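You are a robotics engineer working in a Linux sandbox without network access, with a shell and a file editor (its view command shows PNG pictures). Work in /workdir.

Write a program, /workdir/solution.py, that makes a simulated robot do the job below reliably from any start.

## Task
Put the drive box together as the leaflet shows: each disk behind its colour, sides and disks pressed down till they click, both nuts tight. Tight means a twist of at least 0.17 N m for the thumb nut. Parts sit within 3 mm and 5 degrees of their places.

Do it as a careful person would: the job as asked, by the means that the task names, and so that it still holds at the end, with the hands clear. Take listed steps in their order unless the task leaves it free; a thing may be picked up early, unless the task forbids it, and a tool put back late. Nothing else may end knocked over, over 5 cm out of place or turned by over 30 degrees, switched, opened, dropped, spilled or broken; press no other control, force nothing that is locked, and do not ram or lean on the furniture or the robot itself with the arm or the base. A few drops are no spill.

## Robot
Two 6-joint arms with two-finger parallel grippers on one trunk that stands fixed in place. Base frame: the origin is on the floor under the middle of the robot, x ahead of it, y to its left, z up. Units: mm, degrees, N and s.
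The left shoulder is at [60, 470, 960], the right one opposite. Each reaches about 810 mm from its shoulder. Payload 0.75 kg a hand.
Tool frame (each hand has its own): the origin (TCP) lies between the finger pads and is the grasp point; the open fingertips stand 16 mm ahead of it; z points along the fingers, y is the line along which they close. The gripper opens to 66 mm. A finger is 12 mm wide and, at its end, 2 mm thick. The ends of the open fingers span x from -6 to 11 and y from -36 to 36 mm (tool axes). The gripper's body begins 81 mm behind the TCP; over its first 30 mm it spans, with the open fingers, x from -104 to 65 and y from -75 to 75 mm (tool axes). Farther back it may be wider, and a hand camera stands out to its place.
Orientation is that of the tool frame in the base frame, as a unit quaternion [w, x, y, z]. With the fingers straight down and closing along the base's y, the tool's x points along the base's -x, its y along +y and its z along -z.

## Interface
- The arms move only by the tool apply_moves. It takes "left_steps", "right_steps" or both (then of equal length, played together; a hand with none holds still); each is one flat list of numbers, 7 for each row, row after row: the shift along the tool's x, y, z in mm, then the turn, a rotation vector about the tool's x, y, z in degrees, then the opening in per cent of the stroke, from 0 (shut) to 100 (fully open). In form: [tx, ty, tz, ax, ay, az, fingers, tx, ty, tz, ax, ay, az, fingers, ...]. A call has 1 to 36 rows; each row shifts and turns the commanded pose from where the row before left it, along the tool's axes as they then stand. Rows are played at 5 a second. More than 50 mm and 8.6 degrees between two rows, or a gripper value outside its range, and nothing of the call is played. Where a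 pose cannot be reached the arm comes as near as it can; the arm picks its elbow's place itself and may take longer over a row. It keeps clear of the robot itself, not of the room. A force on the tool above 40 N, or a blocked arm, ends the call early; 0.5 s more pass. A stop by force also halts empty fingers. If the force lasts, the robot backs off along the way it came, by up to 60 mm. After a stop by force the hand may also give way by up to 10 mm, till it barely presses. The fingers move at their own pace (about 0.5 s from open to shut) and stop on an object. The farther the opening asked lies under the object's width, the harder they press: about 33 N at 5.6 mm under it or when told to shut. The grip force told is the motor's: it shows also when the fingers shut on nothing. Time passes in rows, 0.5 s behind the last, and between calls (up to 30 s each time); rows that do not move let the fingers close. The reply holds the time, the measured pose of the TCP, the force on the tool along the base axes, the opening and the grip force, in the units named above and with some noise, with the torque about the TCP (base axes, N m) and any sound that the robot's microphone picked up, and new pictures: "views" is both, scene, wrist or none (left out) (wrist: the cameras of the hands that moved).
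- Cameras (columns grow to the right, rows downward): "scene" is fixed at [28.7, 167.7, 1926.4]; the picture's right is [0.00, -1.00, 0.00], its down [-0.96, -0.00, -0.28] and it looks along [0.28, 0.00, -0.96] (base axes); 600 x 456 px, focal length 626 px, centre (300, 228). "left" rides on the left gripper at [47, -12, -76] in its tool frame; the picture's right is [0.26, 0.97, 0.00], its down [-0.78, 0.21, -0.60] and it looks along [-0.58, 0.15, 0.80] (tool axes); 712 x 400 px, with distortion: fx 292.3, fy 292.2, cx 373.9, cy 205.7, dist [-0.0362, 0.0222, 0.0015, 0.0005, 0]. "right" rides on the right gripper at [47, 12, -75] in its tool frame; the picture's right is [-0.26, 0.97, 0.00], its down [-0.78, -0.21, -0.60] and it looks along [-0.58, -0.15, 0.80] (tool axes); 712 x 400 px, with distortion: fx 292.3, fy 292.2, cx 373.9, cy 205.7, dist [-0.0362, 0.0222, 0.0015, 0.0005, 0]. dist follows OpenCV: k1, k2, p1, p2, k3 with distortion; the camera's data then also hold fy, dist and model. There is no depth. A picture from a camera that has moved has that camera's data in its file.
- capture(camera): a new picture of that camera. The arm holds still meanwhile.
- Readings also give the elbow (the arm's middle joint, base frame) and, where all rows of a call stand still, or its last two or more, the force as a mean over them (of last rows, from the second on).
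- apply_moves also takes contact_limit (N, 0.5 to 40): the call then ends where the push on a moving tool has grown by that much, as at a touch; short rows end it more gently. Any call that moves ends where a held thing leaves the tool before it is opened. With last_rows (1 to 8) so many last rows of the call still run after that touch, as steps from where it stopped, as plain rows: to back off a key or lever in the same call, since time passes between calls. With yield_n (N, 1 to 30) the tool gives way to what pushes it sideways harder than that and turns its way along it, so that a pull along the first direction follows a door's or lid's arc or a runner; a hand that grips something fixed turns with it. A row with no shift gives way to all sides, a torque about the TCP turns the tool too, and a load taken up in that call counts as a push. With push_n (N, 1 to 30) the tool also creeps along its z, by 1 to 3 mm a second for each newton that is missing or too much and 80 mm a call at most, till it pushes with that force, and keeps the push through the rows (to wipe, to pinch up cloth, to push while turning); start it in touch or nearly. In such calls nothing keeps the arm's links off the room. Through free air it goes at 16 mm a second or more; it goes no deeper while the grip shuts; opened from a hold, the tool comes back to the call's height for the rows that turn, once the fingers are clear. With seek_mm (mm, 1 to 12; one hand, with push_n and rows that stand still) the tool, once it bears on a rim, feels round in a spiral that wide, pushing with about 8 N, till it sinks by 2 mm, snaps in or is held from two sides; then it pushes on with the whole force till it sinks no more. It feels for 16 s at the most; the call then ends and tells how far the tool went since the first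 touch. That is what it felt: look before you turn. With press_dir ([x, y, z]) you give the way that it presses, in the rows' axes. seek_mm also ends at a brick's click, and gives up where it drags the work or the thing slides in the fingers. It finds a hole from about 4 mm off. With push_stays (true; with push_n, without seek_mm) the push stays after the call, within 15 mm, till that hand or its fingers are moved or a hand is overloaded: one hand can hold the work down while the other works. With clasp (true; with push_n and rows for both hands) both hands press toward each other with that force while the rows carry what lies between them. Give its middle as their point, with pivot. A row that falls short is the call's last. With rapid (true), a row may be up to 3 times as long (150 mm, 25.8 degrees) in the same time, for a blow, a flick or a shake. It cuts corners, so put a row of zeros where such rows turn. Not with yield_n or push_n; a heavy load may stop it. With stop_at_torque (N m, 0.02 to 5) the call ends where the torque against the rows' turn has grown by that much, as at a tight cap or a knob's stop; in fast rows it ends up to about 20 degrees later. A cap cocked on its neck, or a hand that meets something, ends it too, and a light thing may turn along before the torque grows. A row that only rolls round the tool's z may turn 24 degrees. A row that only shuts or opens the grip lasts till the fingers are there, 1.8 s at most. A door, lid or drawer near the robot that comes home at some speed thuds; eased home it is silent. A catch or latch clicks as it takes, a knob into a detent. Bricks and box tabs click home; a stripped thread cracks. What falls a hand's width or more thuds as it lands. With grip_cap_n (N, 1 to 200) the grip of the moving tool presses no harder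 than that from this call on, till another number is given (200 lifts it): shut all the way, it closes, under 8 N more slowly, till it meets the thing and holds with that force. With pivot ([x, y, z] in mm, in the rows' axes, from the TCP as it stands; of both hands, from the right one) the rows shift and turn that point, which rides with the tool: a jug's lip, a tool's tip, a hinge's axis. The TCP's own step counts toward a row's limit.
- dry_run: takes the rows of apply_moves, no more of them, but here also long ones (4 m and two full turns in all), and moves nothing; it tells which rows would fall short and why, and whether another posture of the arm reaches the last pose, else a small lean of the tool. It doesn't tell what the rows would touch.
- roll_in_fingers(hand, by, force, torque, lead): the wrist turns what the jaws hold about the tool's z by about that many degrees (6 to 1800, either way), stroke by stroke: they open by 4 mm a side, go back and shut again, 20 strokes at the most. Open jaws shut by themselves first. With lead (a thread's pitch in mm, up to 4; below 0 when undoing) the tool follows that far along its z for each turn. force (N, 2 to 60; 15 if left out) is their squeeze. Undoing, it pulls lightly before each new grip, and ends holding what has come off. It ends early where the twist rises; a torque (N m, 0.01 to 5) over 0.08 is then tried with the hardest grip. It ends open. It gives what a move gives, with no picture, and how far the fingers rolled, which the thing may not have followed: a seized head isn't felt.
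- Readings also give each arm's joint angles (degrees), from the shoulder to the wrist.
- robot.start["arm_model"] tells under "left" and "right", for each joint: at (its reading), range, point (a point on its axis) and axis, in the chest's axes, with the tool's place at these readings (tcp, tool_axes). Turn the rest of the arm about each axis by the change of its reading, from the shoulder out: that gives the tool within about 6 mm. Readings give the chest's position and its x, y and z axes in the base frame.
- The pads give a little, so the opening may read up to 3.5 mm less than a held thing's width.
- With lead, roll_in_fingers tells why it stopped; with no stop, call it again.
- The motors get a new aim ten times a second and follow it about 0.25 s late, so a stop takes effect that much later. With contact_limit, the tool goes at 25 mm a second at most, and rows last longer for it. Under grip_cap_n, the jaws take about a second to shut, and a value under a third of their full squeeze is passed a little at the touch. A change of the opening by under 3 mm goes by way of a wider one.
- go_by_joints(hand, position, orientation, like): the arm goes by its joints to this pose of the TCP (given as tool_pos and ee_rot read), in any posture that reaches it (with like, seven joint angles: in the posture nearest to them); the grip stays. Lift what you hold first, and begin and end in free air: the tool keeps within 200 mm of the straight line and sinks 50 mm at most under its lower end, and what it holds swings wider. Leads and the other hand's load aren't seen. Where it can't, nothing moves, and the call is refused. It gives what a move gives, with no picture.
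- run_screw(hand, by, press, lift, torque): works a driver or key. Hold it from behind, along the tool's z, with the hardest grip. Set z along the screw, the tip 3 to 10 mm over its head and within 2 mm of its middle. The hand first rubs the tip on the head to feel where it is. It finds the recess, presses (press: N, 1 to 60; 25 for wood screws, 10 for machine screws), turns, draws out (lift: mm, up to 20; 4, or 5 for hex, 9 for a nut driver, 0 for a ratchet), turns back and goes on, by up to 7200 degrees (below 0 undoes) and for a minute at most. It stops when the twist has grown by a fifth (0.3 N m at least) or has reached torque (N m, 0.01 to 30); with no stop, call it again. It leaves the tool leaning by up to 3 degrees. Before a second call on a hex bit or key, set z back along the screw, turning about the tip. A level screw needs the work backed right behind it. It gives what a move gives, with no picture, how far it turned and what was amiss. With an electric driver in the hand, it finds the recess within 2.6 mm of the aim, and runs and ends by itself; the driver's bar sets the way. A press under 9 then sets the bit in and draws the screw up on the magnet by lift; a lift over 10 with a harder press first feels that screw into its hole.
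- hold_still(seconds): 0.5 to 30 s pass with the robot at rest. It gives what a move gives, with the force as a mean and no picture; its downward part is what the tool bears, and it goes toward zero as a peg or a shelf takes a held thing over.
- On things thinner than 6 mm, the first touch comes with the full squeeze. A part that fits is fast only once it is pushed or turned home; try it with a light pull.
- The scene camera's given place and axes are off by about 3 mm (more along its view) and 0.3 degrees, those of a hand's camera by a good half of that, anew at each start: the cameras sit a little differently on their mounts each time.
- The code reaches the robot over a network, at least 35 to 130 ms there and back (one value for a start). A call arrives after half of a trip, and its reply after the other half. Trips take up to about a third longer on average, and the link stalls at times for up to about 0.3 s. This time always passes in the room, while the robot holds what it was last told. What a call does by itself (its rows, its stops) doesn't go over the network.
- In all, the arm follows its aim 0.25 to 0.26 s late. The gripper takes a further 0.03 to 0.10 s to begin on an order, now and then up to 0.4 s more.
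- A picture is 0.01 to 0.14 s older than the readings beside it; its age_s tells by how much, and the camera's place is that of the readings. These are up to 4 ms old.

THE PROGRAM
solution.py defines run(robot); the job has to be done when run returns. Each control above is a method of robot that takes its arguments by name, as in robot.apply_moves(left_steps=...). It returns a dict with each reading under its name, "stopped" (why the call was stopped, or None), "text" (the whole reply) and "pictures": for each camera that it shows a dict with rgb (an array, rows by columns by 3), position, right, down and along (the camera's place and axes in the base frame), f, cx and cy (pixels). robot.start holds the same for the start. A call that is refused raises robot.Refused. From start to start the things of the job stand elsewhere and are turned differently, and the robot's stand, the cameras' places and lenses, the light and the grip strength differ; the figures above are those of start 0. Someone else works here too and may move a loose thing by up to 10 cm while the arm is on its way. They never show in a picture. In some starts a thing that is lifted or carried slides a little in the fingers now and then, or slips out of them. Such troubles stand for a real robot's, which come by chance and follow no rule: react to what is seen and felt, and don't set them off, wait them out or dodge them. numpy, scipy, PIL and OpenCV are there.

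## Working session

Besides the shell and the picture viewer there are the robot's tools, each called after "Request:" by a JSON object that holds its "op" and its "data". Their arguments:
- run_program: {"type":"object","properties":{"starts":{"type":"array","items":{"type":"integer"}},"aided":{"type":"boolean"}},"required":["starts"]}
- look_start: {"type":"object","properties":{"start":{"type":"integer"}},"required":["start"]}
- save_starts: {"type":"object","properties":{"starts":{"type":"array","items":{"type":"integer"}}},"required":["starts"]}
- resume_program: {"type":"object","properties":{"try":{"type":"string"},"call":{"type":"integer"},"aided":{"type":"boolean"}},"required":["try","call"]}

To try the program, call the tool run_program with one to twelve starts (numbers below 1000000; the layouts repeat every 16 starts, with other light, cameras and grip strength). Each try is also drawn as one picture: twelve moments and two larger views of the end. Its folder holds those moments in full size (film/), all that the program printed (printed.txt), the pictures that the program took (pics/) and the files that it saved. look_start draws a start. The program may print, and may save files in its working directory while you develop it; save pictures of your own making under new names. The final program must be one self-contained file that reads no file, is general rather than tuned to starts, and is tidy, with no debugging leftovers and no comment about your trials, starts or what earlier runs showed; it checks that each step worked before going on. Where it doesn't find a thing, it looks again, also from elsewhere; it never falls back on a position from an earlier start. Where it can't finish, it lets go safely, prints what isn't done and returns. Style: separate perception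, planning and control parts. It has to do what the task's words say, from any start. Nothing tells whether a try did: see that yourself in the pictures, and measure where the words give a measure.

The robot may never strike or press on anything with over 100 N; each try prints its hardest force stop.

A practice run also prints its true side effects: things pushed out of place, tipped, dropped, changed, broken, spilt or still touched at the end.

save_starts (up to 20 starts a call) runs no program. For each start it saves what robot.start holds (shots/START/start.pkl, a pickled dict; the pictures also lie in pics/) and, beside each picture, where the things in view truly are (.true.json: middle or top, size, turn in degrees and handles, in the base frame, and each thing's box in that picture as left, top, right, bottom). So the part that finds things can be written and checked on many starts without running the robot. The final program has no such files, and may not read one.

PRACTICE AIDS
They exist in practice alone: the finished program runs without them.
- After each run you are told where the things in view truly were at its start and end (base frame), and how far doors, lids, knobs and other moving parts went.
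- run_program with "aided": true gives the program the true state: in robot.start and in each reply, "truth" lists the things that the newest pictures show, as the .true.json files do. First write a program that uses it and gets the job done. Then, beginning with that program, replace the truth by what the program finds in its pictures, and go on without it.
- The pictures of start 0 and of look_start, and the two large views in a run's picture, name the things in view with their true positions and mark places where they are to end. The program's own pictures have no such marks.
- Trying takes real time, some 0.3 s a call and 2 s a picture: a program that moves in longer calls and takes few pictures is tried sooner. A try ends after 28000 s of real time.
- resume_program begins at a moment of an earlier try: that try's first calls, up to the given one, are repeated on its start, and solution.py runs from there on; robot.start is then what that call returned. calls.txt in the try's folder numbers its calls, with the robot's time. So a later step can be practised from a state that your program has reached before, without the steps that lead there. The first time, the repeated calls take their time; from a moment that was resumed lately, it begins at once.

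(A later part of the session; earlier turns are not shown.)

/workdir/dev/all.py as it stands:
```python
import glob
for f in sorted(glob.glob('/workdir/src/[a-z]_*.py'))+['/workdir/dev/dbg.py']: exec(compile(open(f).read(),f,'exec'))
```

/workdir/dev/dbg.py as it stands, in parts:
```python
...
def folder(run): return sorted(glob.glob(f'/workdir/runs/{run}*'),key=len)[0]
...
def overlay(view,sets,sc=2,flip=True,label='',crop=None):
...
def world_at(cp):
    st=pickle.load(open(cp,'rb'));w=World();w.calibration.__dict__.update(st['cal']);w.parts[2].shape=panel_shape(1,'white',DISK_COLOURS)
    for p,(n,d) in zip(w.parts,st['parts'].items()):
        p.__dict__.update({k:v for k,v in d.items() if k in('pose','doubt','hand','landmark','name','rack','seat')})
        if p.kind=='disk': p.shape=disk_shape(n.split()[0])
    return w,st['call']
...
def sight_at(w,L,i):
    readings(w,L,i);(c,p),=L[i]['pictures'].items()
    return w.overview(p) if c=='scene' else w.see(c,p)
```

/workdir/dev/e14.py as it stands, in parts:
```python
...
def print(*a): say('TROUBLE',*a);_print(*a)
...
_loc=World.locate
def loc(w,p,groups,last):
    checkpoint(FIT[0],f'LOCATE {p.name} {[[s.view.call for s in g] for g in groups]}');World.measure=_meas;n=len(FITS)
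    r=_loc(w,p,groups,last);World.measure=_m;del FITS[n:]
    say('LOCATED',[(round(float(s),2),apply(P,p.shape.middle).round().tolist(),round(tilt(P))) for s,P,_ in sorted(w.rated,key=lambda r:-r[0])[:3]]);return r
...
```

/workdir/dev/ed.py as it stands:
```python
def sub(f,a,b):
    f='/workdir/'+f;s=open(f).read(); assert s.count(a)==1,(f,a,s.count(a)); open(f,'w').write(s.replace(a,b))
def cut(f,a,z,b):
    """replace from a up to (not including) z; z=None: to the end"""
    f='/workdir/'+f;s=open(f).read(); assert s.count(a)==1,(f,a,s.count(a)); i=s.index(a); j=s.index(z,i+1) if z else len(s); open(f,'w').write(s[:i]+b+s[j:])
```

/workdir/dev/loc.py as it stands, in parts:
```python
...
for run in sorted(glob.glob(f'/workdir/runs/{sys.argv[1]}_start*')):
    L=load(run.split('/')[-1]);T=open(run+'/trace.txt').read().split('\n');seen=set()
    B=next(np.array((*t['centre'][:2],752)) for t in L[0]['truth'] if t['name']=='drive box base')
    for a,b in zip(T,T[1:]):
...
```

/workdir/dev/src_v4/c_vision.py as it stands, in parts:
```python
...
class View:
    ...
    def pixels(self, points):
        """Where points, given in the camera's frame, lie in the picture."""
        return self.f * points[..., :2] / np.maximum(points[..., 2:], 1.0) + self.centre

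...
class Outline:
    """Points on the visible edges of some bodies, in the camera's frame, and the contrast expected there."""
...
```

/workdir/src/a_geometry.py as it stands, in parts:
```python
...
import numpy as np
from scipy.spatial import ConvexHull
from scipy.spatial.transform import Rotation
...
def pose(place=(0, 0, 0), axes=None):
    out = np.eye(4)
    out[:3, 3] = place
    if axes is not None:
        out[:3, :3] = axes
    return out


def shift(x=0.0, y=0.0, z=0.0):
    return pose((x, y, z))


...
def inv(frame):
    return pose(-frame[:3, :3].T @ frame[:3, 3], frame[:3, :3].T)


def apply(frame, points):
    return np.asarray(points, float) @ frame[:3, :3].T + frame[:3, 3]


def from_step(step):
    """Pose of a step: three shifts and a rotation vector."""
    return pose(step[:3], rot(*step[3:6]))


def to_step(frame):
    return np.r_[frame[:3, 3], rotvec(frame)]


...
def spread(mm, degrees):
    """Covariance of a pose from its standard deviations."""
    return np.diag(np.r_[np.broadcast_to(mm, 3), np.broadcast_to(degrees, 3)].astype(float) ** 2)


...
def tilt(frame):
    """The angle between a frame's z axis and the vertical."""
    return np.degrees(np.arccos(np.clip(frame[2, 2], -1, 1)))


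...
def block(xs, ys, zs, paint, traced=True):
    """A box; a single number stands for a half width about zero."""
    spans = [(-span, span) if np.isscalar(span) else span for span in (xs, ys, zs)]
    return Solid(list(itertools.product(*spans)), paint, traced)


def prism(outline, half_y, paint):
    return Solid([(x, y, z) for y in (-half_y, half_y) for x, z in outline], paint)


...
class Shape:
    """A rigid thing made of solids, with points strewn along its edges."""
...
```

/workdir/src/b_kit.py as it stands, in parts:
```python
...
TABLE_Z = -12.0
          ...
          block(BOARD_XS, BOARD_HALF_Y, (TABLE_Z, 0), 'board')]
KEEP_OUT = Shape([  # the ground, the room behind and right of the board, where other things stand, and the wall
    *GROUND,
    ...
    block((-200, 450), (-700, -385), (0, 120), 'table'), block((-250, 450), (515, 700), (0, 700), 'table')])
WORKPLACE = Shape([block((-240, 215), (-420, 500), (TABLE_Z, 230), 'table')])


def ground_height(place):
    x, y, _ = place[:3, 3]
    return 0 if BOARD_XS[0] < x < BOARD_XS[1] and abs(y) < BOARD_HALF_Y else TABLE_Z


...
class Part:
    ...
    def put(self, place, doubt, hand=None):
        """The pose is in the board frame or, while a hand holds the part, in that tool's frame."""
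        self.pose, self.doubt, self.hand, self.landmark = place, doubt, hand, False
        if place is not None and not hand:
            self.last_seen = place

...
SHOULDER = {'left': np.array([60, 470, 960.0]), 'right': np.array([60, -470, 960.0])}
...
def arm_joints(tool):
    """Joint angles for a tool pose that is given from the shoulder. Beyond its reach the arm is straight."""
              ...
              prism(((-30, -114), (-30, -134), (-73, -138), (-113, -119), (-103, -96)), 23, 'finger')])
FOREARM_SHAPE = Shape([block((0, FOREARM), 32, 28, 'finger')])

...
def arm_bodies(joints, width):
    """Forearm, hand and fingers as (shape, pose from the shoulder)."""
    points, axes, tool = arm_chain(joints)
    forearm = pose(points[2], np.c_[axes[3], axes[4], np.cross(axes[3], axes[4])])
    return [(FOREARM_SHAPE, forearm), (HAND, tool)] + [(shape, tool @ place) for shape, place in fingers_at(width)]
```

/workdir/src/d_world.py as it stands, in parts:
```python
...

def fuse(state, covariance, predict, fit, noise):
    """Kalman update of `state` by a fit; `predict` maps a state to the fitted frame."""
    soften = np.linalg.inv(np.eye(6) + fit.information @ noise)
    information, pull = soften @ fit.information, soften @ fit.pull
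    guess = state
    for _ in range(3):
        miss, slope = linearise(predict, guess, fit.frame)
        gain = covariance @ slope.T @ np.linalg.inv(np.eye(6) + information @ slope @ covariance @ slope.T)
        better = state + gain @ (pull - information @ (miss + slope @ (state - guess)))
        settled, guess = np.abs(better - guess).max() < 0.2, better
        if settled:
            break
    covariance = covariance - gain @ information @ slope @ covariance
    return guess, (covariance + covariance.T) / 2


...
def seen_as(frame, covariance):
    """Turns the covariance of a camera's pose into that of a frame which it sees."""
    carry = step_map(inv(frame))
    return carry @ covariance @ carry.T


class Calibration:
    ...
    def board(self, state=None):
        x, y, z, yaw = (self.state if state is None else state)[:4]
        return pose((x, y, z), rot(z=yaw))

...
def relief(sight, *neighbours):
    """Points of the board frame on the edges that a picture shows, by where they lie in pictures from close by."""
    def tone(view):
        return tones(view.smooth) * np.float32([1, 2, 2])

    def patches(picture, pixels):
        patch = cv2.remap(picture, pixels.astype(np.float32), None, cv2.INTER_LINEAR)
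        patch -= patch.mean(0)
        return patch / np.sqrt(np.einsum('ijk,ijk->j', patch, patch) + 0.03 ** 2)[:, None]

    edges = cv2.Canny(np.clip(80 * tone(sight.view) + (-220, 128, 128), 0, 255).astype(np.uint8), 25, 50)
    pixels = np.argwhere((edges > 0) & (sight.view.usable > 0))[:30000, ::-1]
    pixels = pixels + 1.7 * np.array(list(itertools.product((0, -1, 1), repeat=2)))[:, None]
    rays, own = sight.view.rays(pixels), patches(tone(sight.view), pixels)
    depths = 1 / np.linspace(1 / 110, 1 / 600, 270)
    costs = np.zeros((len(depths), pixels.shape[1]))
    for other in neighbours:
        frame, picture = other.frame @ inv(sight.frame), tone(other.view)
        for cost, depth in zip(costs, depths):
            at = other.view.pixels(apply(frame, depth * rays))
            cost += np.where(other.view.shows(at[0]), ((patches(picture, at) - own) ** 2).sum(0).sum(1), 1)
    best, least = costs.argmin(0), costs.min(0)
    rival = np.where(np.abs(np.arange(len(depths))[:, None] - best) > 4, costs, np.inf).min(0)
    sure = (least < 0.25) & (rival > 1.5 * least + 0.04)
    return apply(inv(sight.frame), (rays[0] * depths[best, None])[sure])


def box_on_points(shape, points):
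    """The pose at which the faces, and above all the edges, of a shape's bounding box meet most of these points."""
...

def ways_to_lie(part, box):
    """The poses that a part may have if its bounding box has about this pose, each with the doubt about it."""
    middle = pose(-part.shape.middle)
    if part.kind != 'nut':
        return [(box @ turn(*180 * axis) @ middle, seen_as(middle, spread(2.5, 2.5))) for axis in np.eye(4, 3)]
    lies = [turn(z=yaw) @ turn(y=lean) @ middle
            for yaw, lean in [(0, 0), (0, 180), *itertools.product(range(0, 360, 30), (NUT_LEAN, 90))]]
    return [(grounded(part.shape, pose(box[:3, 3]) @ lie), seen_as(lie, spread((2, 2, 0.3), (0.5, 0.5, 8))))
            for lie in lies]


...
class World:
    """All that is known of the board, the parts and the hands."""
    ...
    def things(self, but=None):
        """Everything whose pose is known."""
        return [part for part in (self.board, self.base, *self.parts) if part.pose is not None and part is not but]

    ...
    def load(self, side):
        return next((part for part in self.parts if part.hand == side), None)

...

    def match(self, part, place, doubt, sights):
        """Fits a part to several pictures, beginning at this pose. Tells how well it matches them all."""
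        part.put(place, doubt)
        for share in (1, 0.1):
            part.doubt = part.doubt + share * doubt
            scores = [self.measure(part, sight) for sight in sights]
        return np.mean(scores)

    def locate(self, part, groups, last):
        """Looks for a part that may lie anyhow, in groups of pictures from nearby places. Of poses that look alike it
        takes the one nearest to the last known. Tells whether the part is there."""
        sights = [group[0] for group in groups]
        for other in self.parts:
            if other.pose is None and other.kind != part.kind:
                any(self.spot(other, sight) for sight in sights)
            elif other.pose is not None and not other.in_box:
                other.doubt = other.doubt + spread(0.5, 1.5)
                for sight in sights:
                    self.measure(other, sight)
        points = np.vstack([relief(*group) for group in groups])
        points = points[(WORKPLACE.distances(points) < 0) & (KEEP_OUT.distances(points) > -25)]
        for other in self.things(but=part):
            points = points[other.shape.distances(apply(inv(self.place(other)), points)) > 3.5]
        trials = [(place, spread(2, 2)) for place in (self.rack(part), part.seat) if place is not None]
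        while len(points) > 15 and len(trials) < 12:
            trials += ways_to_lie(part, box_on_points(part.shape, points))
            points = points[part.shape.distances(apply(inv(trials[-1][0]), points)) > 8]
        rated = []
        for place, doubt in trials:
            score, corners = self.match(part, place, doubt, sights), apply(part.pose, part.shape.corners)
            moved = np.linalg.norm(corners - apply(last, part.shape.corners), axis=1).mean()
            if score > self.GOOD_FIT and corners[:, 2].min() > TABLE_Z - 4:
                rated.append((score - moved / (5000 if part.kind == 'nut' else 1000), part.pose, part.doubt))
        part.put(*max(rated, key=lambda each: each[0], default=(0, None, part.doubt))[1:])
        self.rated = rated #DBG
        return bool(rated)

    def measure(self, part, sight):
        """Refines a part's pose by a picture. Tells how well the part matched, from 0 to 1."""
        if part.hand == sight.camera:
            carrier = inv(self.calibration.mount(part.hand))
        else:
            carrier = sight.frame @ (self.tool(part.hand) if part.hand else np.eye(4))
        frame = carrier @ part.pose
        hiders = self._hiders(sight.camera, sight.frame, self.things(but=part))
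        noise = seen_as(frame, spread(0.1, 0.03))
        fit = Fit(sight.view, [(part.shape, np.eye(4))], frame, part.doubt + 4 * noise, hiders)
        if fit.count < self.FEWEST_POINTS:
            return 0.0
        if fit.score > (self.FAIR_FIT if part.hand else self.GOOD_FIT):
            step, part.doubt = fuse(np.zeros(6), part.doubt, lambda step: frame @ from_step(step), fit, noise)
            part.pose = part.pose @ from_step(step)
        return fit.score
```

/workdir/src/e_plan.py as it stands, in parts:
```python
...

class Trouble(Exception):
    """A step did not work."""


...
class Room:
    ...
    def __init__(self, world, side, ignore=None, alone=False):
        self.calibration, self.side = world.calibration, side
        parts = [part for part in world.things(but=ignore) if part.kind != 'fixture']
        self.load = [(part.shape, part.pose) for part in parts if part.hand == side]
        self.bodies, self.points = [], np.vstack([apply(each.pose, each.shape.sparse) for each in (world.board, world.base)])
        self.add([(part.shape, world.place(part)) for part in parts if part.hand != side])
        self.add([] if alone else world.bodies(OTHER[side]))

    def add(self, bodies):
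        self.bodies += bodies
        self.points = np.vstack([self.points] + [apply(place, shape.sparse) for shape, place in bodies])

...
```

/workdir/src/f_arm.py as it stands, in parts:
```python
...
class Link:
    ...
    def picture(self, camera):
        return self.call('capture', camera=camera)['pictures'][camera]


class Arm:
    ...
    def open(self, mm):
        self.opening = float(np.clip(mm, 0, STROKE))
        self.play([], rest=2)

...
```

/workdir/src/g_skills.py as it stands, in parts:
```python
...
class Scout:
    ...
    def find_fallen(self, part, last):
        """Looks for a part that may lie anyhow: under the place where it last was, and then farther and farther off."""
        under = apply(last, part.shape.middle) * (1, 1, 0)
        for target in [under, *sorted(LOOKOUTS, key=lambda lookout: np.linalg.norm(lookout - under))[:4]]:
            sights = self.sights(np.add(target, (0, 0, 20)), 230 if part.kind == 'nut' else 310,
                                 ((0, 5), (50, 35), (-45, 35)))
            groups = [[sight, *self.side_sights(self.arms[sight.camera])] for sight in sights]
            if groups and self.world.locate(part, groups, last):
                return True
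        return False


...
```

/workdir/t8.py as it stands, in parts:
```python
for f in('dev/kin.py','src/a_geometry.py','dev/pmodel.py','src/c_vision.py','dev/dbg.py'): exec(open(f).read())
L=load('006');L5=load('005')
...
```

View /workdir/start0/pics/000_scene.png

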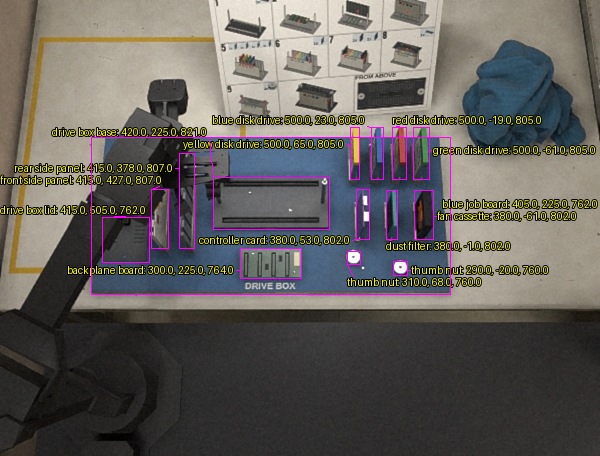

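```bash
cd /workdir && cat > t26.py <<'E'
exec(open('/workdir/dev/all.py').read())
import re
O=pickle.load(open('runs/027_start11/probe.pkl','rb'))
print(O[28][4][:420])
for side,y,z,path,t in O:
    m=re.search(r'row (\d+): the arm would meet the robot.s body',t)
    if m:
        i=int(m[1])-1;q=arm_joints(path[i]);B=arm_bodies(q,66)
        pts=np.vstack([apply(p,s.sparse) for s,p in B])+SHOULDER[side]
        print(side[0],y,z,330-10*i,[int(pts[pts[:,2]<h][:,0].min(initial=999)) for h in (840,860,880,900,950,1400)],end=' | ')
E
python3 t26.py
```

```text
right hand would fall short: row 11, 12, 13, 14, 15, 16, 17, 18, 19, 20, 21, 22, 23, 24, 25, 26, 27, 28, 29, 30, 31, 32, 33, 34, 35 (row 11: the arm would meet the robot's body; short by 12.0 mm and 0.0 degrees; no clear posture reaches the last pose from here)
r -330 790 230 [162, 159, 151, 151, 151, 82] | r -330 900 200 [999, 999, 999, 123, 95, -36] | r -330 1000 190 [999, 999, 999, 999, 133, -99] | r -270 790 230 [162, 159, 151, 151, 151, 89] | r -270 900 160 [999, 999, 999, 83, 55, -66] | r -210 790 230 [162, 159, 151, 151, 151, 95] | r -150 790 230 [162, 159, 151, 151, 151, 99] | r -90 790 230 [162, 159, 151, 151, 151, 103] | r 0 790 230 [162, 159, 151, 151, 151, 107] | l -270 790 230 [162, 159, 151, 151, 151, 89] | l -270 900 160 [999, 999, 999, 83, 55, -66] | l -210 790 230 [162, 159, 151, 151, 151, 95] | l -150 790 230 [162, 159, 151, 151, 151, 99] | l 0 790 230 [162, 159, 151, 151, 151, 107] | 
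```

```bash
cd /workdir && cat > dev/lc.py <<'E'
exec(open('/workdir/dev/all.py').read())
import re
def case(run,i):
    L=load(run);w,_=world_at(f'{folder(run)}/cp_{i}.pkl')
    m=re.search(r'\[%d\] CHECKPOINT LOCATE (.*?) (\[\[.*\]\])'%i,open(folder(run)+'/trace.txt').read())
    p=[p for p in w.parts if p.name==m[1]][0];G=[[sight_at(w,L,k) for k in g] for g in eval(m[2].replace(' ',','))]
    B=next(np.array((*t['centre'][:2],752)) for t in L[0]['truth'] if t['name']=='drive box base');key=m[1].split()[-1 if 'nut' in m[1] else 0]
    tr=[dict(t,centre=np.array(t['centre'])-B) for l in L[i-25:i+1] for t in l.get('truth',[]) if key in t['name'] and 'job' not in t['name'] and 'shirt' not in t['name'] and t['centre'][2]<880]
    return w,p,G,tr
def crop(s,c,r=62,n=300,sets=()):
    P=apply(s.frame,c);u,v=s.view.pixels(P[None])[0];h=r*292/P[2];sc=n/2/h
    im=overlay(s.view,sets,sc,flip=False);return cv2.getRectSubPix(im,(n,n),(float(u*sc),float(v*sc)))[::-1,::-1]
E
cat > t27.py <<'E'
exec(open('/workdir/dev/lc.py').read())
ims=[]
for r,i in ((500,421),(502,487),(507,574),(509,506)):
    w,p,G,tr=case(f'026_start{r}',i);ims.append(np.vstack([crop(G[k%len(G)][0],tr[-1]['centre']) for k in (0,1)]))
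cv2.imwrite('pics/a.png',np.hstack(ims))
E
python3 t27.py
```

```text
(no output)
```

View /workdir/pics/a.png

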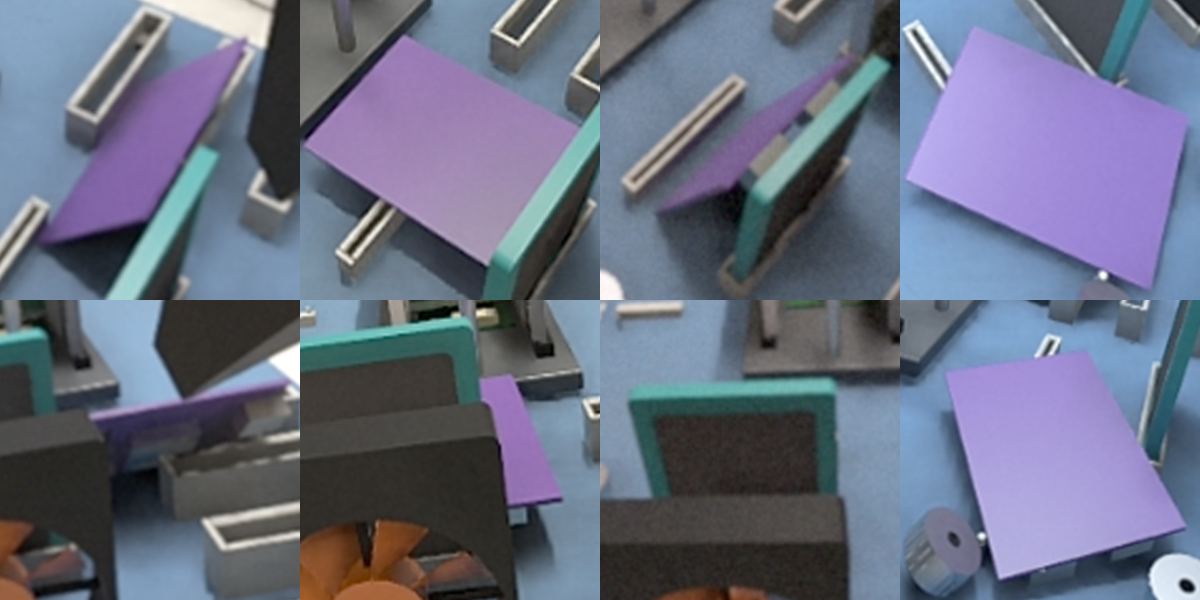

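```bash
cd /workdir && python3 - <<'E'
exec(open('/workdir/dev/ed.py').read())
D='src/d_world.py'
cut(D,"    def match(","    def locate(",'''    def match(self, part, place, doubt, sights):
        """Fits a part to several pictures, beginning at this pose. Tells how well it matches them all."""
        part.put(place, doubt)
        for share in (0, 0.1):
            part.doubt = part.doubt + share * doubt
            fits = [self._fit_part(part, sight) for sight in sights]
        return sum(fit.score * fit.count for fit in fits) / (sum(fit.count for fit in fits) + self.FEWEST_POINTS)

''')
cut(D,"    def measure(","        if part.hand == sight.camera",'''    def measure(self, part, sight):
        """Refines a part's pose by a picture. Tells how well the part matched, from 0 to 1."""
        fit = self._fit_part(part, sight)
        return fit.score if fit.count >= self.FEWEST_POINTS else 0.0

    def _fit_part(self, part, sight):
''')
cut(D,"        if fit.count < self.FEWEST_POINTS:\n            return 0.0",None,'''        if fit.count >= self.FEWEST_POINTS and fit.score > (self.FAIR_FIT if part.hand else self.GOOD_FIT):
            step, part.doubt = fuse(np.zeros(6), part.doubt, lambda step: frame @ from_step(step), fit, noise)
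            part.pose = part.pose @ from_step(step)
        return fit
''')
sub(D,"        trials = [(place, spread(2, 2))","        self.points = points #DBG\n        trials = [(place, spread(2, 2))")
sub('src/b_kit.py',"FOREARM_SHAPE = ","DECK = Shape([block((0, 170), 350, (740, 870), 'finger')])  # the top of the trunk, in the base frame\nFOREARM_SHAPE = ")
sub('src/e_plan.py',"        self.add([] if alone","        self.add([(DECK, inv(world.calibration.board()))])\n        self.add([] if alone")
E
cat > t28.py <<'E'
exec(open('/workdir/dev/lc.py').read())
ims=[]
for a in sys.argv[2:]:
    r,i=a.split('/');w,p,G,tr=case(glob.glob(f'runs/*_start{r}')[-1].split('/')[-1],int(i));t=time.time()
    w.locate(p,G,shift(z=60)@(p.rack if p.rack is not None else shift(-120,-200)))
    tw=[o for o in w.parts if o.kind=='nut' and o is not p and o.pose is not None]
    T=max(tr[::-1],key=lambda t:round(np.linalg.norm(t['centre']-tw[0].pose[:3,3])/5)) if p.kind=='nut' and tw else tr[-1]
    print(a,p.name,[len(g) for g in G],len(w.points),f'{time.time()-t:.0f}s t{T["tilt"]}',' | '.join(f'{s:.2f} {(apply(P,p.shape.middle)-T["centre"]).round().astype(int)} t{tilt(P):.0f}' for s,P,_ in sorted(w.rated,key=lambda r:-r[0])[:2]),flush=True)
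    s=G[0][0];sets=[(apply(s.frame,w.points),True,(0,255,255))]+([(apply(s.frame@p.pose,p.shape.points[::3]),True)] if p.pose is not None else [])
    ims.append(crop(s,T['centre'],130,400,sets))
cv2.imwrite(sys.argv[1],np.hstack(ims))
E
cat > dev/l2.sh <<'E'
cd /workdir; n=$(( $# / 2 )); export OMP_NUM_THREADS=1 OPENBLAS_NUM_THREADS=1
python3 t28.py /tmp/a.png "${@:1:$n}" > /tmp/a.txt 2>&1 & python3 t28.py /tmp/b.png "${@:$((n+1))}" > /tmp/b.txt 2>&1; wait; cat /tmp/a.txt /tmp/b.txt
python3 -c "import cv2,numpy as np;cv2.imwrite('pics/a.png',np.vstack([cv2.imread(f'/tmp/{k}.png') for k in 'ab']))"
E
bash dev/l2.sh 500/421 502/487 509/506 512/105 501/1054 505/757
```

```text
500/421 controller [3, 3, 3] 2139 26s t90 0.37 [-35 151  53] t4
502/487 controller [3, 3, 3] 2878 24s t88 0.37 [ 20 130  59] t4
509/506 controller [3, 3, 3] 2209 23s t96 
512/105 rear panel [3, 3, 3] 3597 32s t25 0.38 [2 0 1] t155
501/1054 right nut [3, 3, 3] 1407 21s t180 0.74 [0 0 0] t180 | 0.67 [ 0 -1 -3] t0
505/757 right nut [3, 3, 3] 1620 20s t180 
```

View /workdir/pics/a.png

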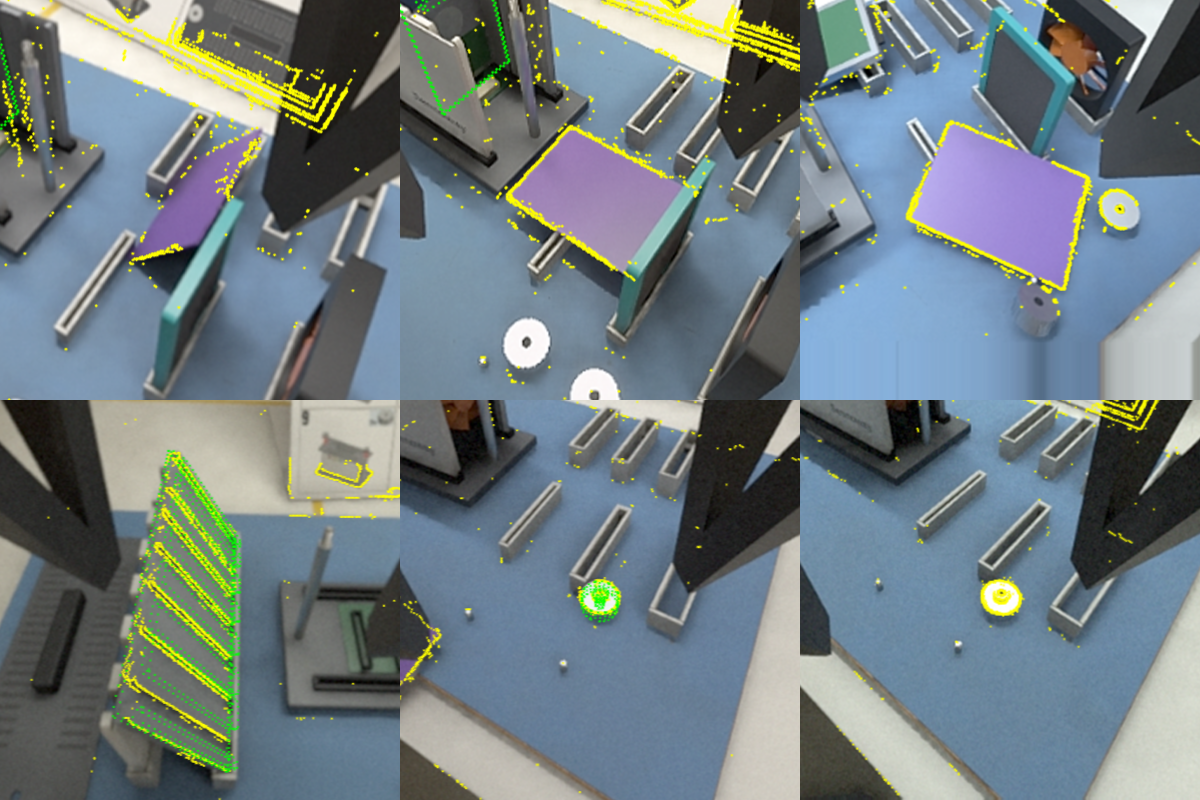

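```bash
cd /workdir && sed -n '1,/^class Fit/p' src/c_vision.py
```

```text
# =====================================================================================================
# Perception, part 1: fitting the outlines of known shapes to a picture
# =====================================================================================================

TONE_MIX = np.array([[0.30, 0.45, 0.25], [0.7, -0.7, 0.0], [0.35, 0.35, -0.7]], np.float32)
TONE_FLOOR = 25
GAMMA = 1.6


def tones(rgb):
    """Brightness and two colour contrasts on a log scale, so that differences hardly depend on the light."""
    return np.log(np.asarray(rgb, np.float32) + TONE_FLOOR) @ TONE_MIX.T


class View:
    """A picture without distortion, and the pose that its camera is read to have."""
    _maps = {}

    def __init__(self, picture):
        self.read = pose(picture['position'], Rotation.from_matrix(
            np.c_[picture['right'], picture['down'], picture['along']]).as_matrix())
        self.f = float(picture['f'])
        self.centre = np.array([picture['cx'], picture['cy']], float) - 0.5
        self.rgb = np.ascontiguousarray(picture['rgb'], np.uint8)
        self.size = np.array(self.rgb.shape[1::-1])
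        usable = np.full(self.rgb.shape[:2], 255, np.uint8)
        if picture.get('dist') is not None:
            maps = self._undistortion(float(picture.get('fy', self.f)), tuple(picture['dist']))
            self.rgb = cv2.remap(self.rgb, *maps, cv2.INTER_CUBIC, borderMode=cv2.BORDER_REPLICATE)
            usable = cv2.remap(usable, *maps, cv2.INTER_NEAREST)
        self.usable = cv2.erode(usable, np.ones((7, 7), np.uint8), borderValue=0)
        self.smooth = cv2.GaussianBlur(self.rgb.astype(np.float32), (0, 0), 0.5)

    def _undistortion(self, fy, dist):
        key = (self.f, fy, dist, *self.centre, *self.size)
        if key not in self._maps:
            cx, cy = self.centre
            real, ideal = (np.array([[self.f, 0, cx], [0, f, cy], [0, 0, 1]]) for f in (fy, self.f))
            self._maps[key] = cv2.initUndistortRectifyMap(real, np.array(dist), None, ideal,
                                                          tuple(map(int, self.size)), cv2.CV_32FC1)
        return self._maps[key]

    def pixels(self, points):
        """Where points, given in the camera's frame, lie in the picture."""
        return self.f * points[..., :2] / np.maximum(points[..., 2:], 1.0) + self.centre

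    def rays(self, pixels):
        flat = (np.asarray(pixels, float) - self.centre) / self.f
        return np.concatenate([flat, np.ones_like(flat[..., :1])], axis=-1)

    def shows(self, pixels):
        at = np.clip(np.rint(pixels), 0, self.size - 1).astype(int)
        return self.usable[at[..., 1], at[..., 0]] > 0

    def blank(self, bodies):
        """Rules out the pixels that these bodies, given as (shape, pose in the camera), cover."""
        for shape, frame in bodies:
            for solid in shape.solids:
                rim = cv2.convexHull(np.rint(self.pixels(apply(frame, solid.corners))).astype(np.int32))
                cv2.fillConvexPoly(self.usable, rim, 0)
                cv2.polylines(self.usable, [rim], True, 0, 7)

    def colours(self, pixels):
        return cv2.remap(self.smooth, pixels.astype(np.float32), None, cv2.INTER_CUBIC,
                         borderMode=cv2.BORDER_REPLICATE).clip(0)


def cast(view, bodies, pixels):
    """Depth and expected tones of the first solid behind each pixel. Bodies are (shape, pose in the camera)."""
    rays = view.rays(pixels)
    depth = np.full(len(rays), np.inf)
    colour = np.full((len(rays), 3), np.nan)
    for shape, frame in bodies:
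        eye = inv(frame)[:3, 3]
        local = rays @ frame[:3, :3]
        for solid in shape.solids:
            corners = apply(frame, solid.corners)
            if corners[:, 2].max() < 1:
                continue
            near = np.arange(len(rays))
            if corners[:, 2].min() > 1:
                flat = corners[:, :2] / corners[:, 2:]
                (x0, y0), (x1, y1) = flat.min(0), flat.max(0)
                near = near[(rays[:, 0] > x0) & (rays[:, 0] < x1) & (rays[:, 1] > y0) & (rays[:, 1] < y1)]
            if not len(near):
                continue
            slope = local[near] @ solid.planes[:, :3].T + 1e-12
            reach = -(solid.planes[:, :3] @ eye + solid.planes[:, 3] + 0.02) / slope
            entries = np.where(slope < 0, reach, -np.inf)
            entry = entries.max(1)
            hit = (entry < np.where(slope > 0, reach, np.inf).min(1)) & (entry > 0) & (entry < depth[near])
            depth[near[hit]] = entry[hit]
            upward = solid.planes[entries[hit].argmax(1), 2] > 0.6
            colour[near[hit]] = np.where(upward[:, None], *PAINT[solid.paint])
    return depth, tones(colour)


class Outline:
    """Points on the visible edges of some bodies, in the camera's frame, and the contrast expected there."""

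    def __init__(self, view, bodies, hiders=(), spacing=4.0):
        found = [self._facing(view, shape, frame, spacing) for shape, frame in bodies]
        points, normals, index = (np.concatenate(column) for column in zip(*found))
        body = np.repeat(np.arange(len(bodies)), [len(each[0]) for each in found])
        edge = np.concatenate([shape.edge[each[2]] for (shape, _), each in zip(bodies, found)])
        pixels = view.pixels(points)
        depth, colour = cast(view, [*bodies, *hiders], np.vstack([pixels + k * normals for k in (0, -1.3, 1.3)]))
        count = len(points)
        contrast = colour[2 * count:] - colour[count:2 * count]
        with np.errstate(invalid='ignore'):
            drop = depth[2 * count:] - depth[count:2 * count]
        shadowed = (np.abs(drop) > 3.5) & (np.abs(drop) < 25) & (np.abs(contrast[:, 0]) < 0.05)
        contrast[shadowed, 0] = -0.3 * np.sign(drop[shadowed])
        keep = (depth[:count] > points[:, 2] - 0.8) & ~(np.linalg.norm(contrast, axis=1) < 0.05)
        self.points, self.normals, self.body, self.index = points[keep], normals[keep], body[keep], index[keep]
        self.contrast = np.nan_to_num(contrast[keep])
        _, self.edge, lengths = np.unique((edge * len(bodies) + body)[keep], return_inverse=True, return_counts=True)
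        self.weight = 1 / np.sqrt(1 + lengths[self.edge] / 6)

    @staticmethod
    def _facing(view, shape, frame, spacing):
        facing = np.einsum('ikj,ij->ik', shape.faces, inv(frame)[:3, 3] - shape.points) > 0
        points = apply(frame, shape.points)
        pixels = view.pixels(points)
        index = np.flatnonzero(np.where(shape.rounded, facing[:, 0] != facing[:, 1], facing.any(1))
                               & (points[:, 2] > 20) & view.shows(pixels))
        run = view.pixels(points[index] + shape.runs[index] @ frame[:3, :3].T) - pixels[index]
        length = np.linalg.norm(run, axis=1)
        keep = np.diff(np.floor(np.cumsum(length) / spacing), prepend=0) > 0
        normals = run[keep, ::-1] * (1, -1) / length[keep, None]
        return points[index[keep]], normals, index[keep]

    def strengths(self, view, offsets):
        """How well the picture matches each point's edge at these offsets along its normal."""
        line = view.pixels(self.points)[:, None] + offsets[:, None] * self.normals[:, None]
        along = self.normals[:, None, ::-1] * (1, -1)
        profile = sum(view.colours(line + k * along) for k in (-1.4, 0, 1.4)) / 3
        change = np.gradient(profile ** GAMMA, axis=1)
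        slope = np.gradient(tones(profile), offsets[1] - offsets[0], axis=1)
        size = np.linalg.norm(slope, axis=2)
        expected = np.linalg.norm(self.contrast, axis=1)
        likeness = np.einsum('ikj,ij->ik', slope, self.contrast) / (size * expected[:, None] + 1e-9)
        trust = np.clip(expected / 0.45, 0, 0.95)[:, None]
        likeness = (1 - trust + trust * np.clip(likeness + 0.15, 0, 1) ** 2) * view.shows(line)
        return np.linalg.norm(change, axis=2), size, likeness

    def matches(self, view, reach):
        """The three best edges on each point's normal: their offsets and their worth, from 0 to 1."""
        offsets = np.arange(-reach - 1, reach + 1.1, 0.5)
        change, size, likeness = self.strengths(view, offsets)
        left, middle, right = change[:, :-2], change[:, 1:-1], change[:, 2:]
        worth = ((middle > left) & (middle >= right)) * (likeness * size ** 2 / (size ** 2 + 0.05 ** 2))[:, 1:-1]
        place = offsets[1:-1] + 0.25 * (right - left) / np.maximum(2 * middle - left - right, 1e-6)
        best = np.argsort(-worth, axis=1)[:, :3]
        return np.clip(np.take_along_axis(place, best, 1), -50, 50), np.take_along_axis(worth, best, 1)

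    def motion(self, view, frame):
        """Pixels (n x 2 x 6) that the points move by for each unit of a step of `frame`."""
        x, y, z = self.points.T
        zero = np.zeros_like(z)
        lens = view.f * np.array([[1 / z, zero, -x / z ** 2], [zero, 1 / z, -y / z ** 2]]).transpose(2, 0, 1)
        by_shift = lens @ frame[:3, :3]
        by_turn = np.radians(np.cross(apply(inv(frame), self.points)[:, None], by_shift))
        return np.concatenate([by_shift, by_turn], axis=2)


class Fit:
```

```bash
cd /workdir && python3 - <<'E'
exec(open('/workdir/dev/ed.py').read())
D='src/d_world.py';G='src/g_skills.py'
sub('src/c_vision.py',"upward = solid.planes[entries[hit].argmax(1), 2] > 0.6","upward = solid.planes[entries[hit].argmax(1), :3] @ up > 0.6")
sub('src/c_vision.py',"        eye = inv(frame)[:3, 3]\n","        eye, up = inv(frame)[:3, 3], view.read[2, :3] @ frame[:3, :3]\n")
B='src/b_kit.py'
s=open('/workdir/'+B).read();k=s[s.index('KEEP_OUT = Shape'):s.index('WORKPLACE = ')]
sub(B,k,'');sub('src/e_plan.py','\n\nclass Trouble',k+'\n\nclass Trouble')
cut(B,'WORKPLACE = ','\n\ndef ground_height','''WORKPLACE = Shape([prism(((-260, TABLE_Z), (160, TABLE_Z), (240, 200), (-260, 200)), 500, 'table')])
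''')
cut(D,"    def locate(","    def measure(",'''    def survey(self, part, groups, target):
        """Points near a target that groups of pictures show, and that lie on nothing known but maybe on this part."""
        for other, (sight, *_) in itertools.product(self.things(but=part), groups):
            if other.kind != 'fixture' and not other.in_box and np.linalg.norm(other.pose[:3, 3] - target) < SURVEYED:
                other.doubt = other.doubt + spread(0.4, 1)
                self.measure(other, sight)
        points = np.vstack([relief(*group) for group in groups])
        points = points[(WORKPLACE.distances(points) < 0) & (np.hypot(*(points - target)[:, :2].T) < SURVEYED)]
        for other in self.things(but=part):
            points = points[other.shape.distances(apply(inv(self.place(other)), points)) > (8 if other.in_box else 3.5)]
        return points

    def locate(self, part, groups, target, last):
        """Looks near a target for a part that may lie anyhow. Of poses that look alike it takes the one nearest to
        the last known. Tells whether the part is there."""
        points, rated = self.survey(part, groups, target), []
        self.points = points #DBG
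        for _ in range(3):
            if len(points) < 15:
                break
            box = box_on_points(part.shape, points)
            on_box = (np.abs(apply(inv(box), points)) < part.shape.high - part.shape.middle + 6).all(1)
            for place, doubt in ways_to_lie(part, box):
                score = self.match(part, drawn_to(points[on_box], part.shape, place, doubt), doubt,
                                   [group[0] for group in groups])
                misses = KDTree(part.shape.points).query(apply(inv(part.pose), points[on_box]))[0]
                moved = np.linalg.norm(np.subtract(*[apply(each, part.shape.corners) for each in (part.pose, last)]), axis=1)
                if score > self.GOOD_FIT:
                    merit = score + 0.5 * (misses < 2).sum() / (len(misses) + 20) - moved.mean() / 700
                    rated.append((merit, part.pose, part.doubt))
            points = points[~on_box]
        part.put(*max(rated, key=lambda each: each[0], default=(0, None, part.doubt))[1:])
        self.rated = rated #DBG
        return bool(rated)

''')
sub(D,"def ways_to_lie",'''def drawn_to(points, shape, place, doubt):
    """A pose near this one at which the shape's edges run through most of the points."""
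    edges, start = KDTree(shape.points), place
    for width in np.linspace(4, 1.5, 12):
        local = apply(inv(place), points[::1 + len(points) // 400])
        distances, nearest = edges.query(local)
        motion = np.concatenate(np.broadcast_arrays(np.eye(3), np.radians(np.cross(np.eye(3), local[:, None]))), axis=1)
        weighted = motion * np.exp(-0.5 * (distances / width) ** 2)[:, None, None] / 4
        information = np.einsum('ijk,ilk->jl', weighted, motion)
        pull = np.einsum('ijk,ik->j', weighted, local - shape.points[nearest])
        place = place @ from_step(np.linalg.solve(doubt @ information + np.eye(6), doubt @ pull + to_step(inv(place) @ start)))
    return place


def ways_to_lie''')
sub(D,"def fuse(","SURVEYED = 170.0  # how far from its target a close look reaches\n\n\ndef fuse(")
sub('src/a_geometry.py','import ConvexHull','import ConvexHull, KDTree')
sub(G,"self.world.locate(part, groups, last)","self.world.locate(part, groups, target, last)")
sub('t28.py',"w.locate(p,G,shift(z=60)@(p.rack if p.rack is not None else shift(-120,-200)))","last=shift(z=60)@(p.rack if p.rack is not None else shift(-120,-200));w.locate(p,G,last[:3,3]*(1,1,0),last)")
sub('dev/e14.py',"def loc(w,p,groups,last)","def loc(w,p,groups,*a)");sub('dev/e14.py',"_loc(w,p,groups,last)","_loc(w,p,groups,*a)")
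E
bash dev/l2.sh 500/421 502/487 509/506 512/105 501/1054 505/757 501/476 507/574 507/1158 500/705 504/514 513/565 503/390 509/270 500/871 501/879 503/826 503/952 504/730 509/729 502/826 507/106
```

```text
500/421 controller [3, 3, 3] 1112 19s t90 
502/487 controller [3, 3, 3] 665 22s t88 0.92 [ 1 -1  0] t88 | 0.92 [ 1 -1  0] t92
509/506 controller [3, 3, 3] 1246 25s t96 1.08 [ 0 -1  0] t84 | 1.05 [ 0 -1  0] t96
512/105 rear panel [3, 3, 3] 3016 23s t25 
501/1054 right nut [3, 3, 3] 829 30s t180 1.03 [0 0 0] t180 | 0.89 [ 0 -1 -3] t0
505/757 right nut [3, 3, 3] 551 35s t180 1.06 [0 0 1] t180 | 0.88 [-1 -1 -2] t0
501/476 controller [3, 3, 3] 1107 26s t87 0.75 [0 0 1] t92 | 0.74 [1 0 0] t87
507/574 controller [3, 3, 3] 607 19s t24 0.60 [-2 -1  0] t24 | 0.47 [-1 -1  1] t156
507/1158 fan [3, 3, 3] 1734 19s t38 0.71 [-1  1  1] t39 | 0.69 [-1  1  1] t39
500/705 left nut [3, 3, 3] 616 25s t180 0.97 [0 0 0] t180 | 0.84 [-1 -2 -2] t0
504/514 filter [3, 3, 3] 885 25s t35 0.98 [0 0 0] t35 | 0.95 [0 0 0] t35
513/565 filter [3, 3, 3] 374 20s t106 1.03 [0 0 0] t106 | 1.02 [0 1 0] t106
503/390 controller [3, 3, 3] 1117 20s t26 0.98 [-2  1  0] t27 | 0.66 [-1  0  1] t153
509/270 yellow disk [3, 3, 3] 1566 27s t106 0.86 [ 0  2 -1] t106 | 0.83 [ 0  2 -1] t106
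500/871 right nut [3, 3, 3] 664 22s t0 1.20 [0 1 0] t0 | 0.97 [0 1 5] t180
501/879 left nut [3, 3, 3] 1319 36s t180 1.07 [-1  0  0] t180 | 0.93 [-1 -1 -3] t0
503/826 left nut [3, 3, 3] 474 35s t0 1.14 [0 0 0] t0 | 0.96 [0 0 5] t180
503/952 right nut [3, 3, 3] 830 30s t90 1.13 [27 54 -3] t0 | 1.02 [1 0 0] t90
504/730 left nut [3, 3, 3] 484 24s t180 1.08 [0 0 0] t180 | 0.96 [-1  0 -3] t0
509/729 filter [3, 3, 3] 1675 24s t123 0.86 [0 1 0] t123 | 0.83 [0 1 1] t123
502/826 filter [3, 3, 3] 1953 30s t92 1.02 [-1  0  0] t92 | 1.01 [-1  0  0] t88
507/106 rear panel [3, 3, 3] 2553 24s t11 1.07 [-1  0  0] t11 | 0.62 [-1  1 -1] t11
```

```bash
cd /workdir && cat > t29.py <<'E'
exec(open('/workdir/dev/lc.py').read())
ims=[]
for a in sys.argv[1:]:
    r,i=a.split('/');w,p,G,tr=case(glob.glob(f'runs/*_start{r}')[-1].split('/')[-1],int(i));R=[];m=World.match
    def mm(s,part,place,*a): x=m(s,part,place,*a);R.append((x,part.pose));return x
    w.match=lambda *a:mm(w,*a)
    last=shift(z=60)@p.rack;w.locate(p,G,last[:3,3]*(1,1,0),last);T=tr[-1]
    print(a,T['tilt'],' | '.join(f'{s:.2f} {(apply(P,p.shape.middle)-T["centre"]).round().astype(int)} t{tilt(P):.0f}' for s,P in R[:8]))
    P=max(R[:4],key=lambda r:r[0]-abs(tilt(r[1])-T['tilt'])/100)[1]
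    ims.append(np.hstack([crop(g[0],T['centre'],100,400,[(apply(g[0].frame,w.points[::3]),True,(0,255,255)),(Outline(g[0].view,[(p.shape,g[0].frame@P)]).points,True)]) for g in G]))
cv2.imwrite('pics/a.png',np.vstack(ims))
E
python3 t29.py 512/105 500/421; grep -E "measure filter|TAKE filter|HANDOVER filter|TROUBLE filter" runs/026_start502/trace.txt | sed -n '5,17p' | cut -c1-170
```

```text
512/105 25 0.48 [7 0 0] t26 | 0.43 [-4 -3  1] t26 | 0.39 [2 3 7] t154 | 0.50 [2 1 4] t154 | 0.24 [  17   44 -109] t88 | 0.21 [  15   45 -109] t89 | 0.22 [  16   44 -110] t91 | 0.24 [  16   45 -110] t91
500/421 90 0.16 [-144  -19  -11] t96 | 0.15 [-143  -19  -13] t89 | 0.22 [-143  -20  -14] t90 | 0.15 [-143  -19  -12] t90 | 0.42 [2 6 8] t91 | 0.47 [-1 -1  3] t93 | 0.40 [0 8 4] t86 | 0.50 [ 3 -1  0] t87
[805] measure filter r 805 0.34 152 step [0.0 0.0 0.0 0.0 0.0 0.0] off [-40.0 -304.0 -22.0 0.0 0.0 0.0] ([17.0 20.0 -21.0] 92)
[826] TAKE filter right RimGrip 0.0 180 21.5
[829] measure filter r 829 0.69 246 step [0.2 0.5 0.5 0.1 0.3 0.0] off [-38.1 -331.4 8.6 -91.7 13.7 -14.2] ([-0.1 -0.2 0.5] 92)
[833] HANDOVER filter right
[840] measure filter r 840 0.74 169 step [-17.9 -2.5 3.2 1.8 9.5 -6.5] off [-84.0 -267.2 156.5 -17.1 20.6 76.9] ([-3.1 2.7 -1.9] 19)
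[841] measure filter l 841 0.42 158 step [0.7 -2.2 0.1 -0.2 -0.1 2.5] off [-81.6 -267.0 156.3 -16.8 20.9 79.4] ([-5.3 2.5 -1.8] 19)
[855] measure filter r 854 0.83 164 step [7.4 -1.2 -2.7 -0.8 -5.7 0.1] off [8.3 -1.2 135.7 -0.7 -5.6 -0.0] ([-1.4 -0.5 0.6] 6)
[855] measure filter l 855 0.57 144 step [-0.2 0.2 0.2 0.6 -0.2 0.3] off [8.1 -1.0 135.9 -0.1 -5.8 0.3] ([-1.0 -0.1 0.4] 6)
[858] measure filter r 857 0.83 159 step [-0.0 -0.2 0.4 -0.1 -0.3 -0.0] off [0.1 -0.6 112.6 -0.1 -0.3 0.2] ([-0.8 -0.5 0.4] 1)
[858] measure filter l 858 0.54 143 step [0.1 0.2 -0.1 0.2 -0.1 0.1] off [0.2 -0.3 112.5 0.1 -0.4 0.3] ([-0.8 -0.6 0.5] 1)
[865] TROUBLE filter try 2: the filter sticks in its slot
[874] measure filter r 873 0.83 167 step [-0.1 -0.3 0.1 -0.2 -0.1 -0.0] off [0.8 -0.5 138.3 -0.4 -0.3 -0.4] ([-0.5 -0.8 -0.3] 1)
[874] measure filter l 874 0.66 144 step [-0.0 0.2 -0.1 0.2 -0.1 0.1] off [0.7 -0.3 138.3 -0.2 -0.4 -0.2] ([-0.4 -0.9 -0.3] 1)
```

View /workdir/pics/a.png

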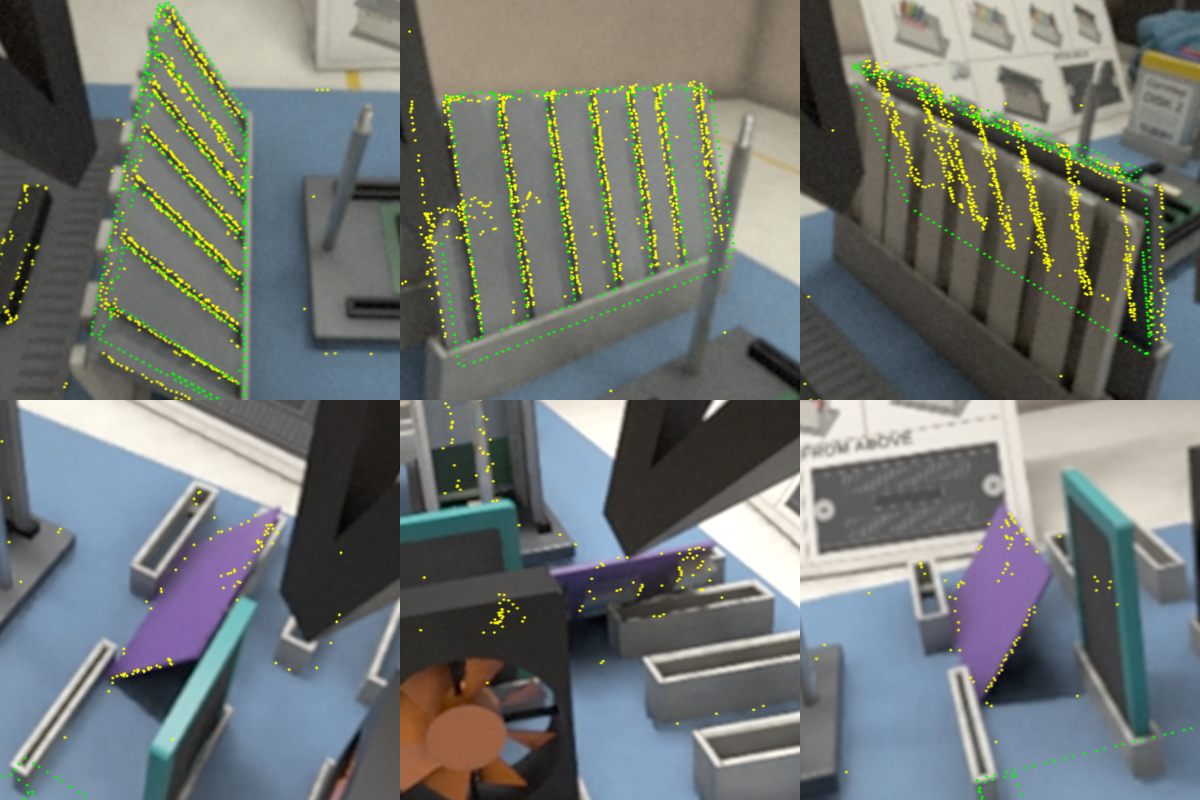

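```bash
cd /workdir && grep -E "^\[(84[3-7]|85[89]|86[0-5])\]  mv" runs/026_start502/trace.txt | cut -c1-130; python3 - <<'E'
exec(open('/workdir/dev/ed.py').read())
D='src/d_world.py'
sub(D,"seen_as(middle, spread(2.5, 2.5))","seen_as(middle, spread(4, 3))")
sub(D,"np.float32([1, 2, 2])","np.float32([1, 2.5, 2.5])")
sub(D,".astype(np.uint8), 25, 50)",".astype(np.uint8), 20, 40)")
E
bash dev/l2.sh 500/421 502/487 512/105 507/574 507/1158 509/270; cat dev/vf.py | head -30
```

```text
[843]  mv l tip [-70.6 -141.4 251.5] w 20.0 F [0 2 -2] Mz 0.06 tw 0.05 g 0.5
[844]  mv l tip [-70.5 -141.5 251.6] w 20.0 F [3 -1 0] Mz -0.11 tw 0.02 g 0.2
[845]  mv l tip [-70.6 -141.5 251.6] w 20.0 F [3 -1 1] Mz -0.08 tw 0.06 g 0.2
[846]  mv l tip [-70.6 -141.5 251.5] w 20.0 F [2 0 0] Mz -0.06 tw 0.06 g 0.8
[847]  mv l tip [-70.7 -141.5 251.5] w 20.0 F [1 1 0] Mz -0.08 tw 0.02 g 0.7
[859]  mv l [0.2 -1.0 104.1 -0.1 -0.0 0.1] w 6.5 F [-2 2 0] Mz 0.0 tw -0.01 g 33.2
[860]  mv l [-0.6 -0.8 104.3 -0.0 0.2 0.2] w 6.5 F [7 -4 2] Mz -0.03 tw 0.02 g 33.0
[861]  mv l [0.1 0.3 104.2 0.1 0.0 0.2] w 6.5 F [-1 0 -2] Mz -0.02 tw -0.05 g 33.5
[862]  mv l [0.3 0.3 94.0 -0.0 -0.0 -0.0] w 6.5 F [7 -4 1] Mz -0.02 tw 0.01 g 32.4
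[863]  mv l [0.3 0.1 84.8 -0.0 -0.0 0.1] w 6.5 F [-2 3 0] Mz -0.08 tw -0.07 g 32.7
[864]  mv l [0.3 0.3 66.3 -0.0 0.1 -0.1] w 6.5 F [1 0 2] Mz -0.01 tw 0.01 g 32.6
[865]  mv l [1.0 -2.0 57.6 -0.6 -0.7 0.2] w 6.7 F [2 -1 20] Mz -0.02 tw 0.09 g 33.0
500/421 controller [3, 3, 3] 1094 23s t90 0.51 [2 0 1] t89 | 0.42 [-1  0  2] t91
502/487 controller [3, 3, 3] 652 28s t88 0.92 [ 1 -1  0] t92 | 0.92 [ 1 -1  0] t88
512/105 rear panel [3, 3, 3] 2793 30s t25 
507/574 controller [3, 3, 3] 615 30s t24 
507/1158 fan [3, 3, 3] 1620 31s t38 0.68 [-1  1  1] t39 | 0.67 [-1  1  1] t39
509/270 yellow disk [3, 3, 3] 1549 33s t106 0.85 [ 0  2 -1] t106 | 0.82 [ 0  2 -1] t106
# vf.py run scale cols call[:crop] ... ; prefix call with r for raw (no overlay)
exec(open('/workdir/dev/all.py').read())
L=load(sys.argv[1]);F=pickle.load(open(folder(sys.argv[1])+'/fits.pkl','rb'));ims=[]
for f in sys.argv[4:]:
    crop=None
    if ':' in f: f,crop=f.split(':');crop=list(map(int,crop.split(',')))
    raw=f[0]=='r';i=int(f.lstrip('r'));cam=list(L[i]['pictures'])[0];v=View(L[i]['pictures'][cam])
    fs=[x for x in F if x['call']==i and not raw]
    ims.append(overlay(v,[(x['points'],x['found'],(0,255,0) if k==0 else (255,255,0)) for k,x in enumerate(fs)],float(sys.argv[2]),cam!='scene',f'{i} {cam} '+' '.join('%.2f'%x['score'] for x in fs),crop))
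tile(ims,int(sys.argv[3]))
```

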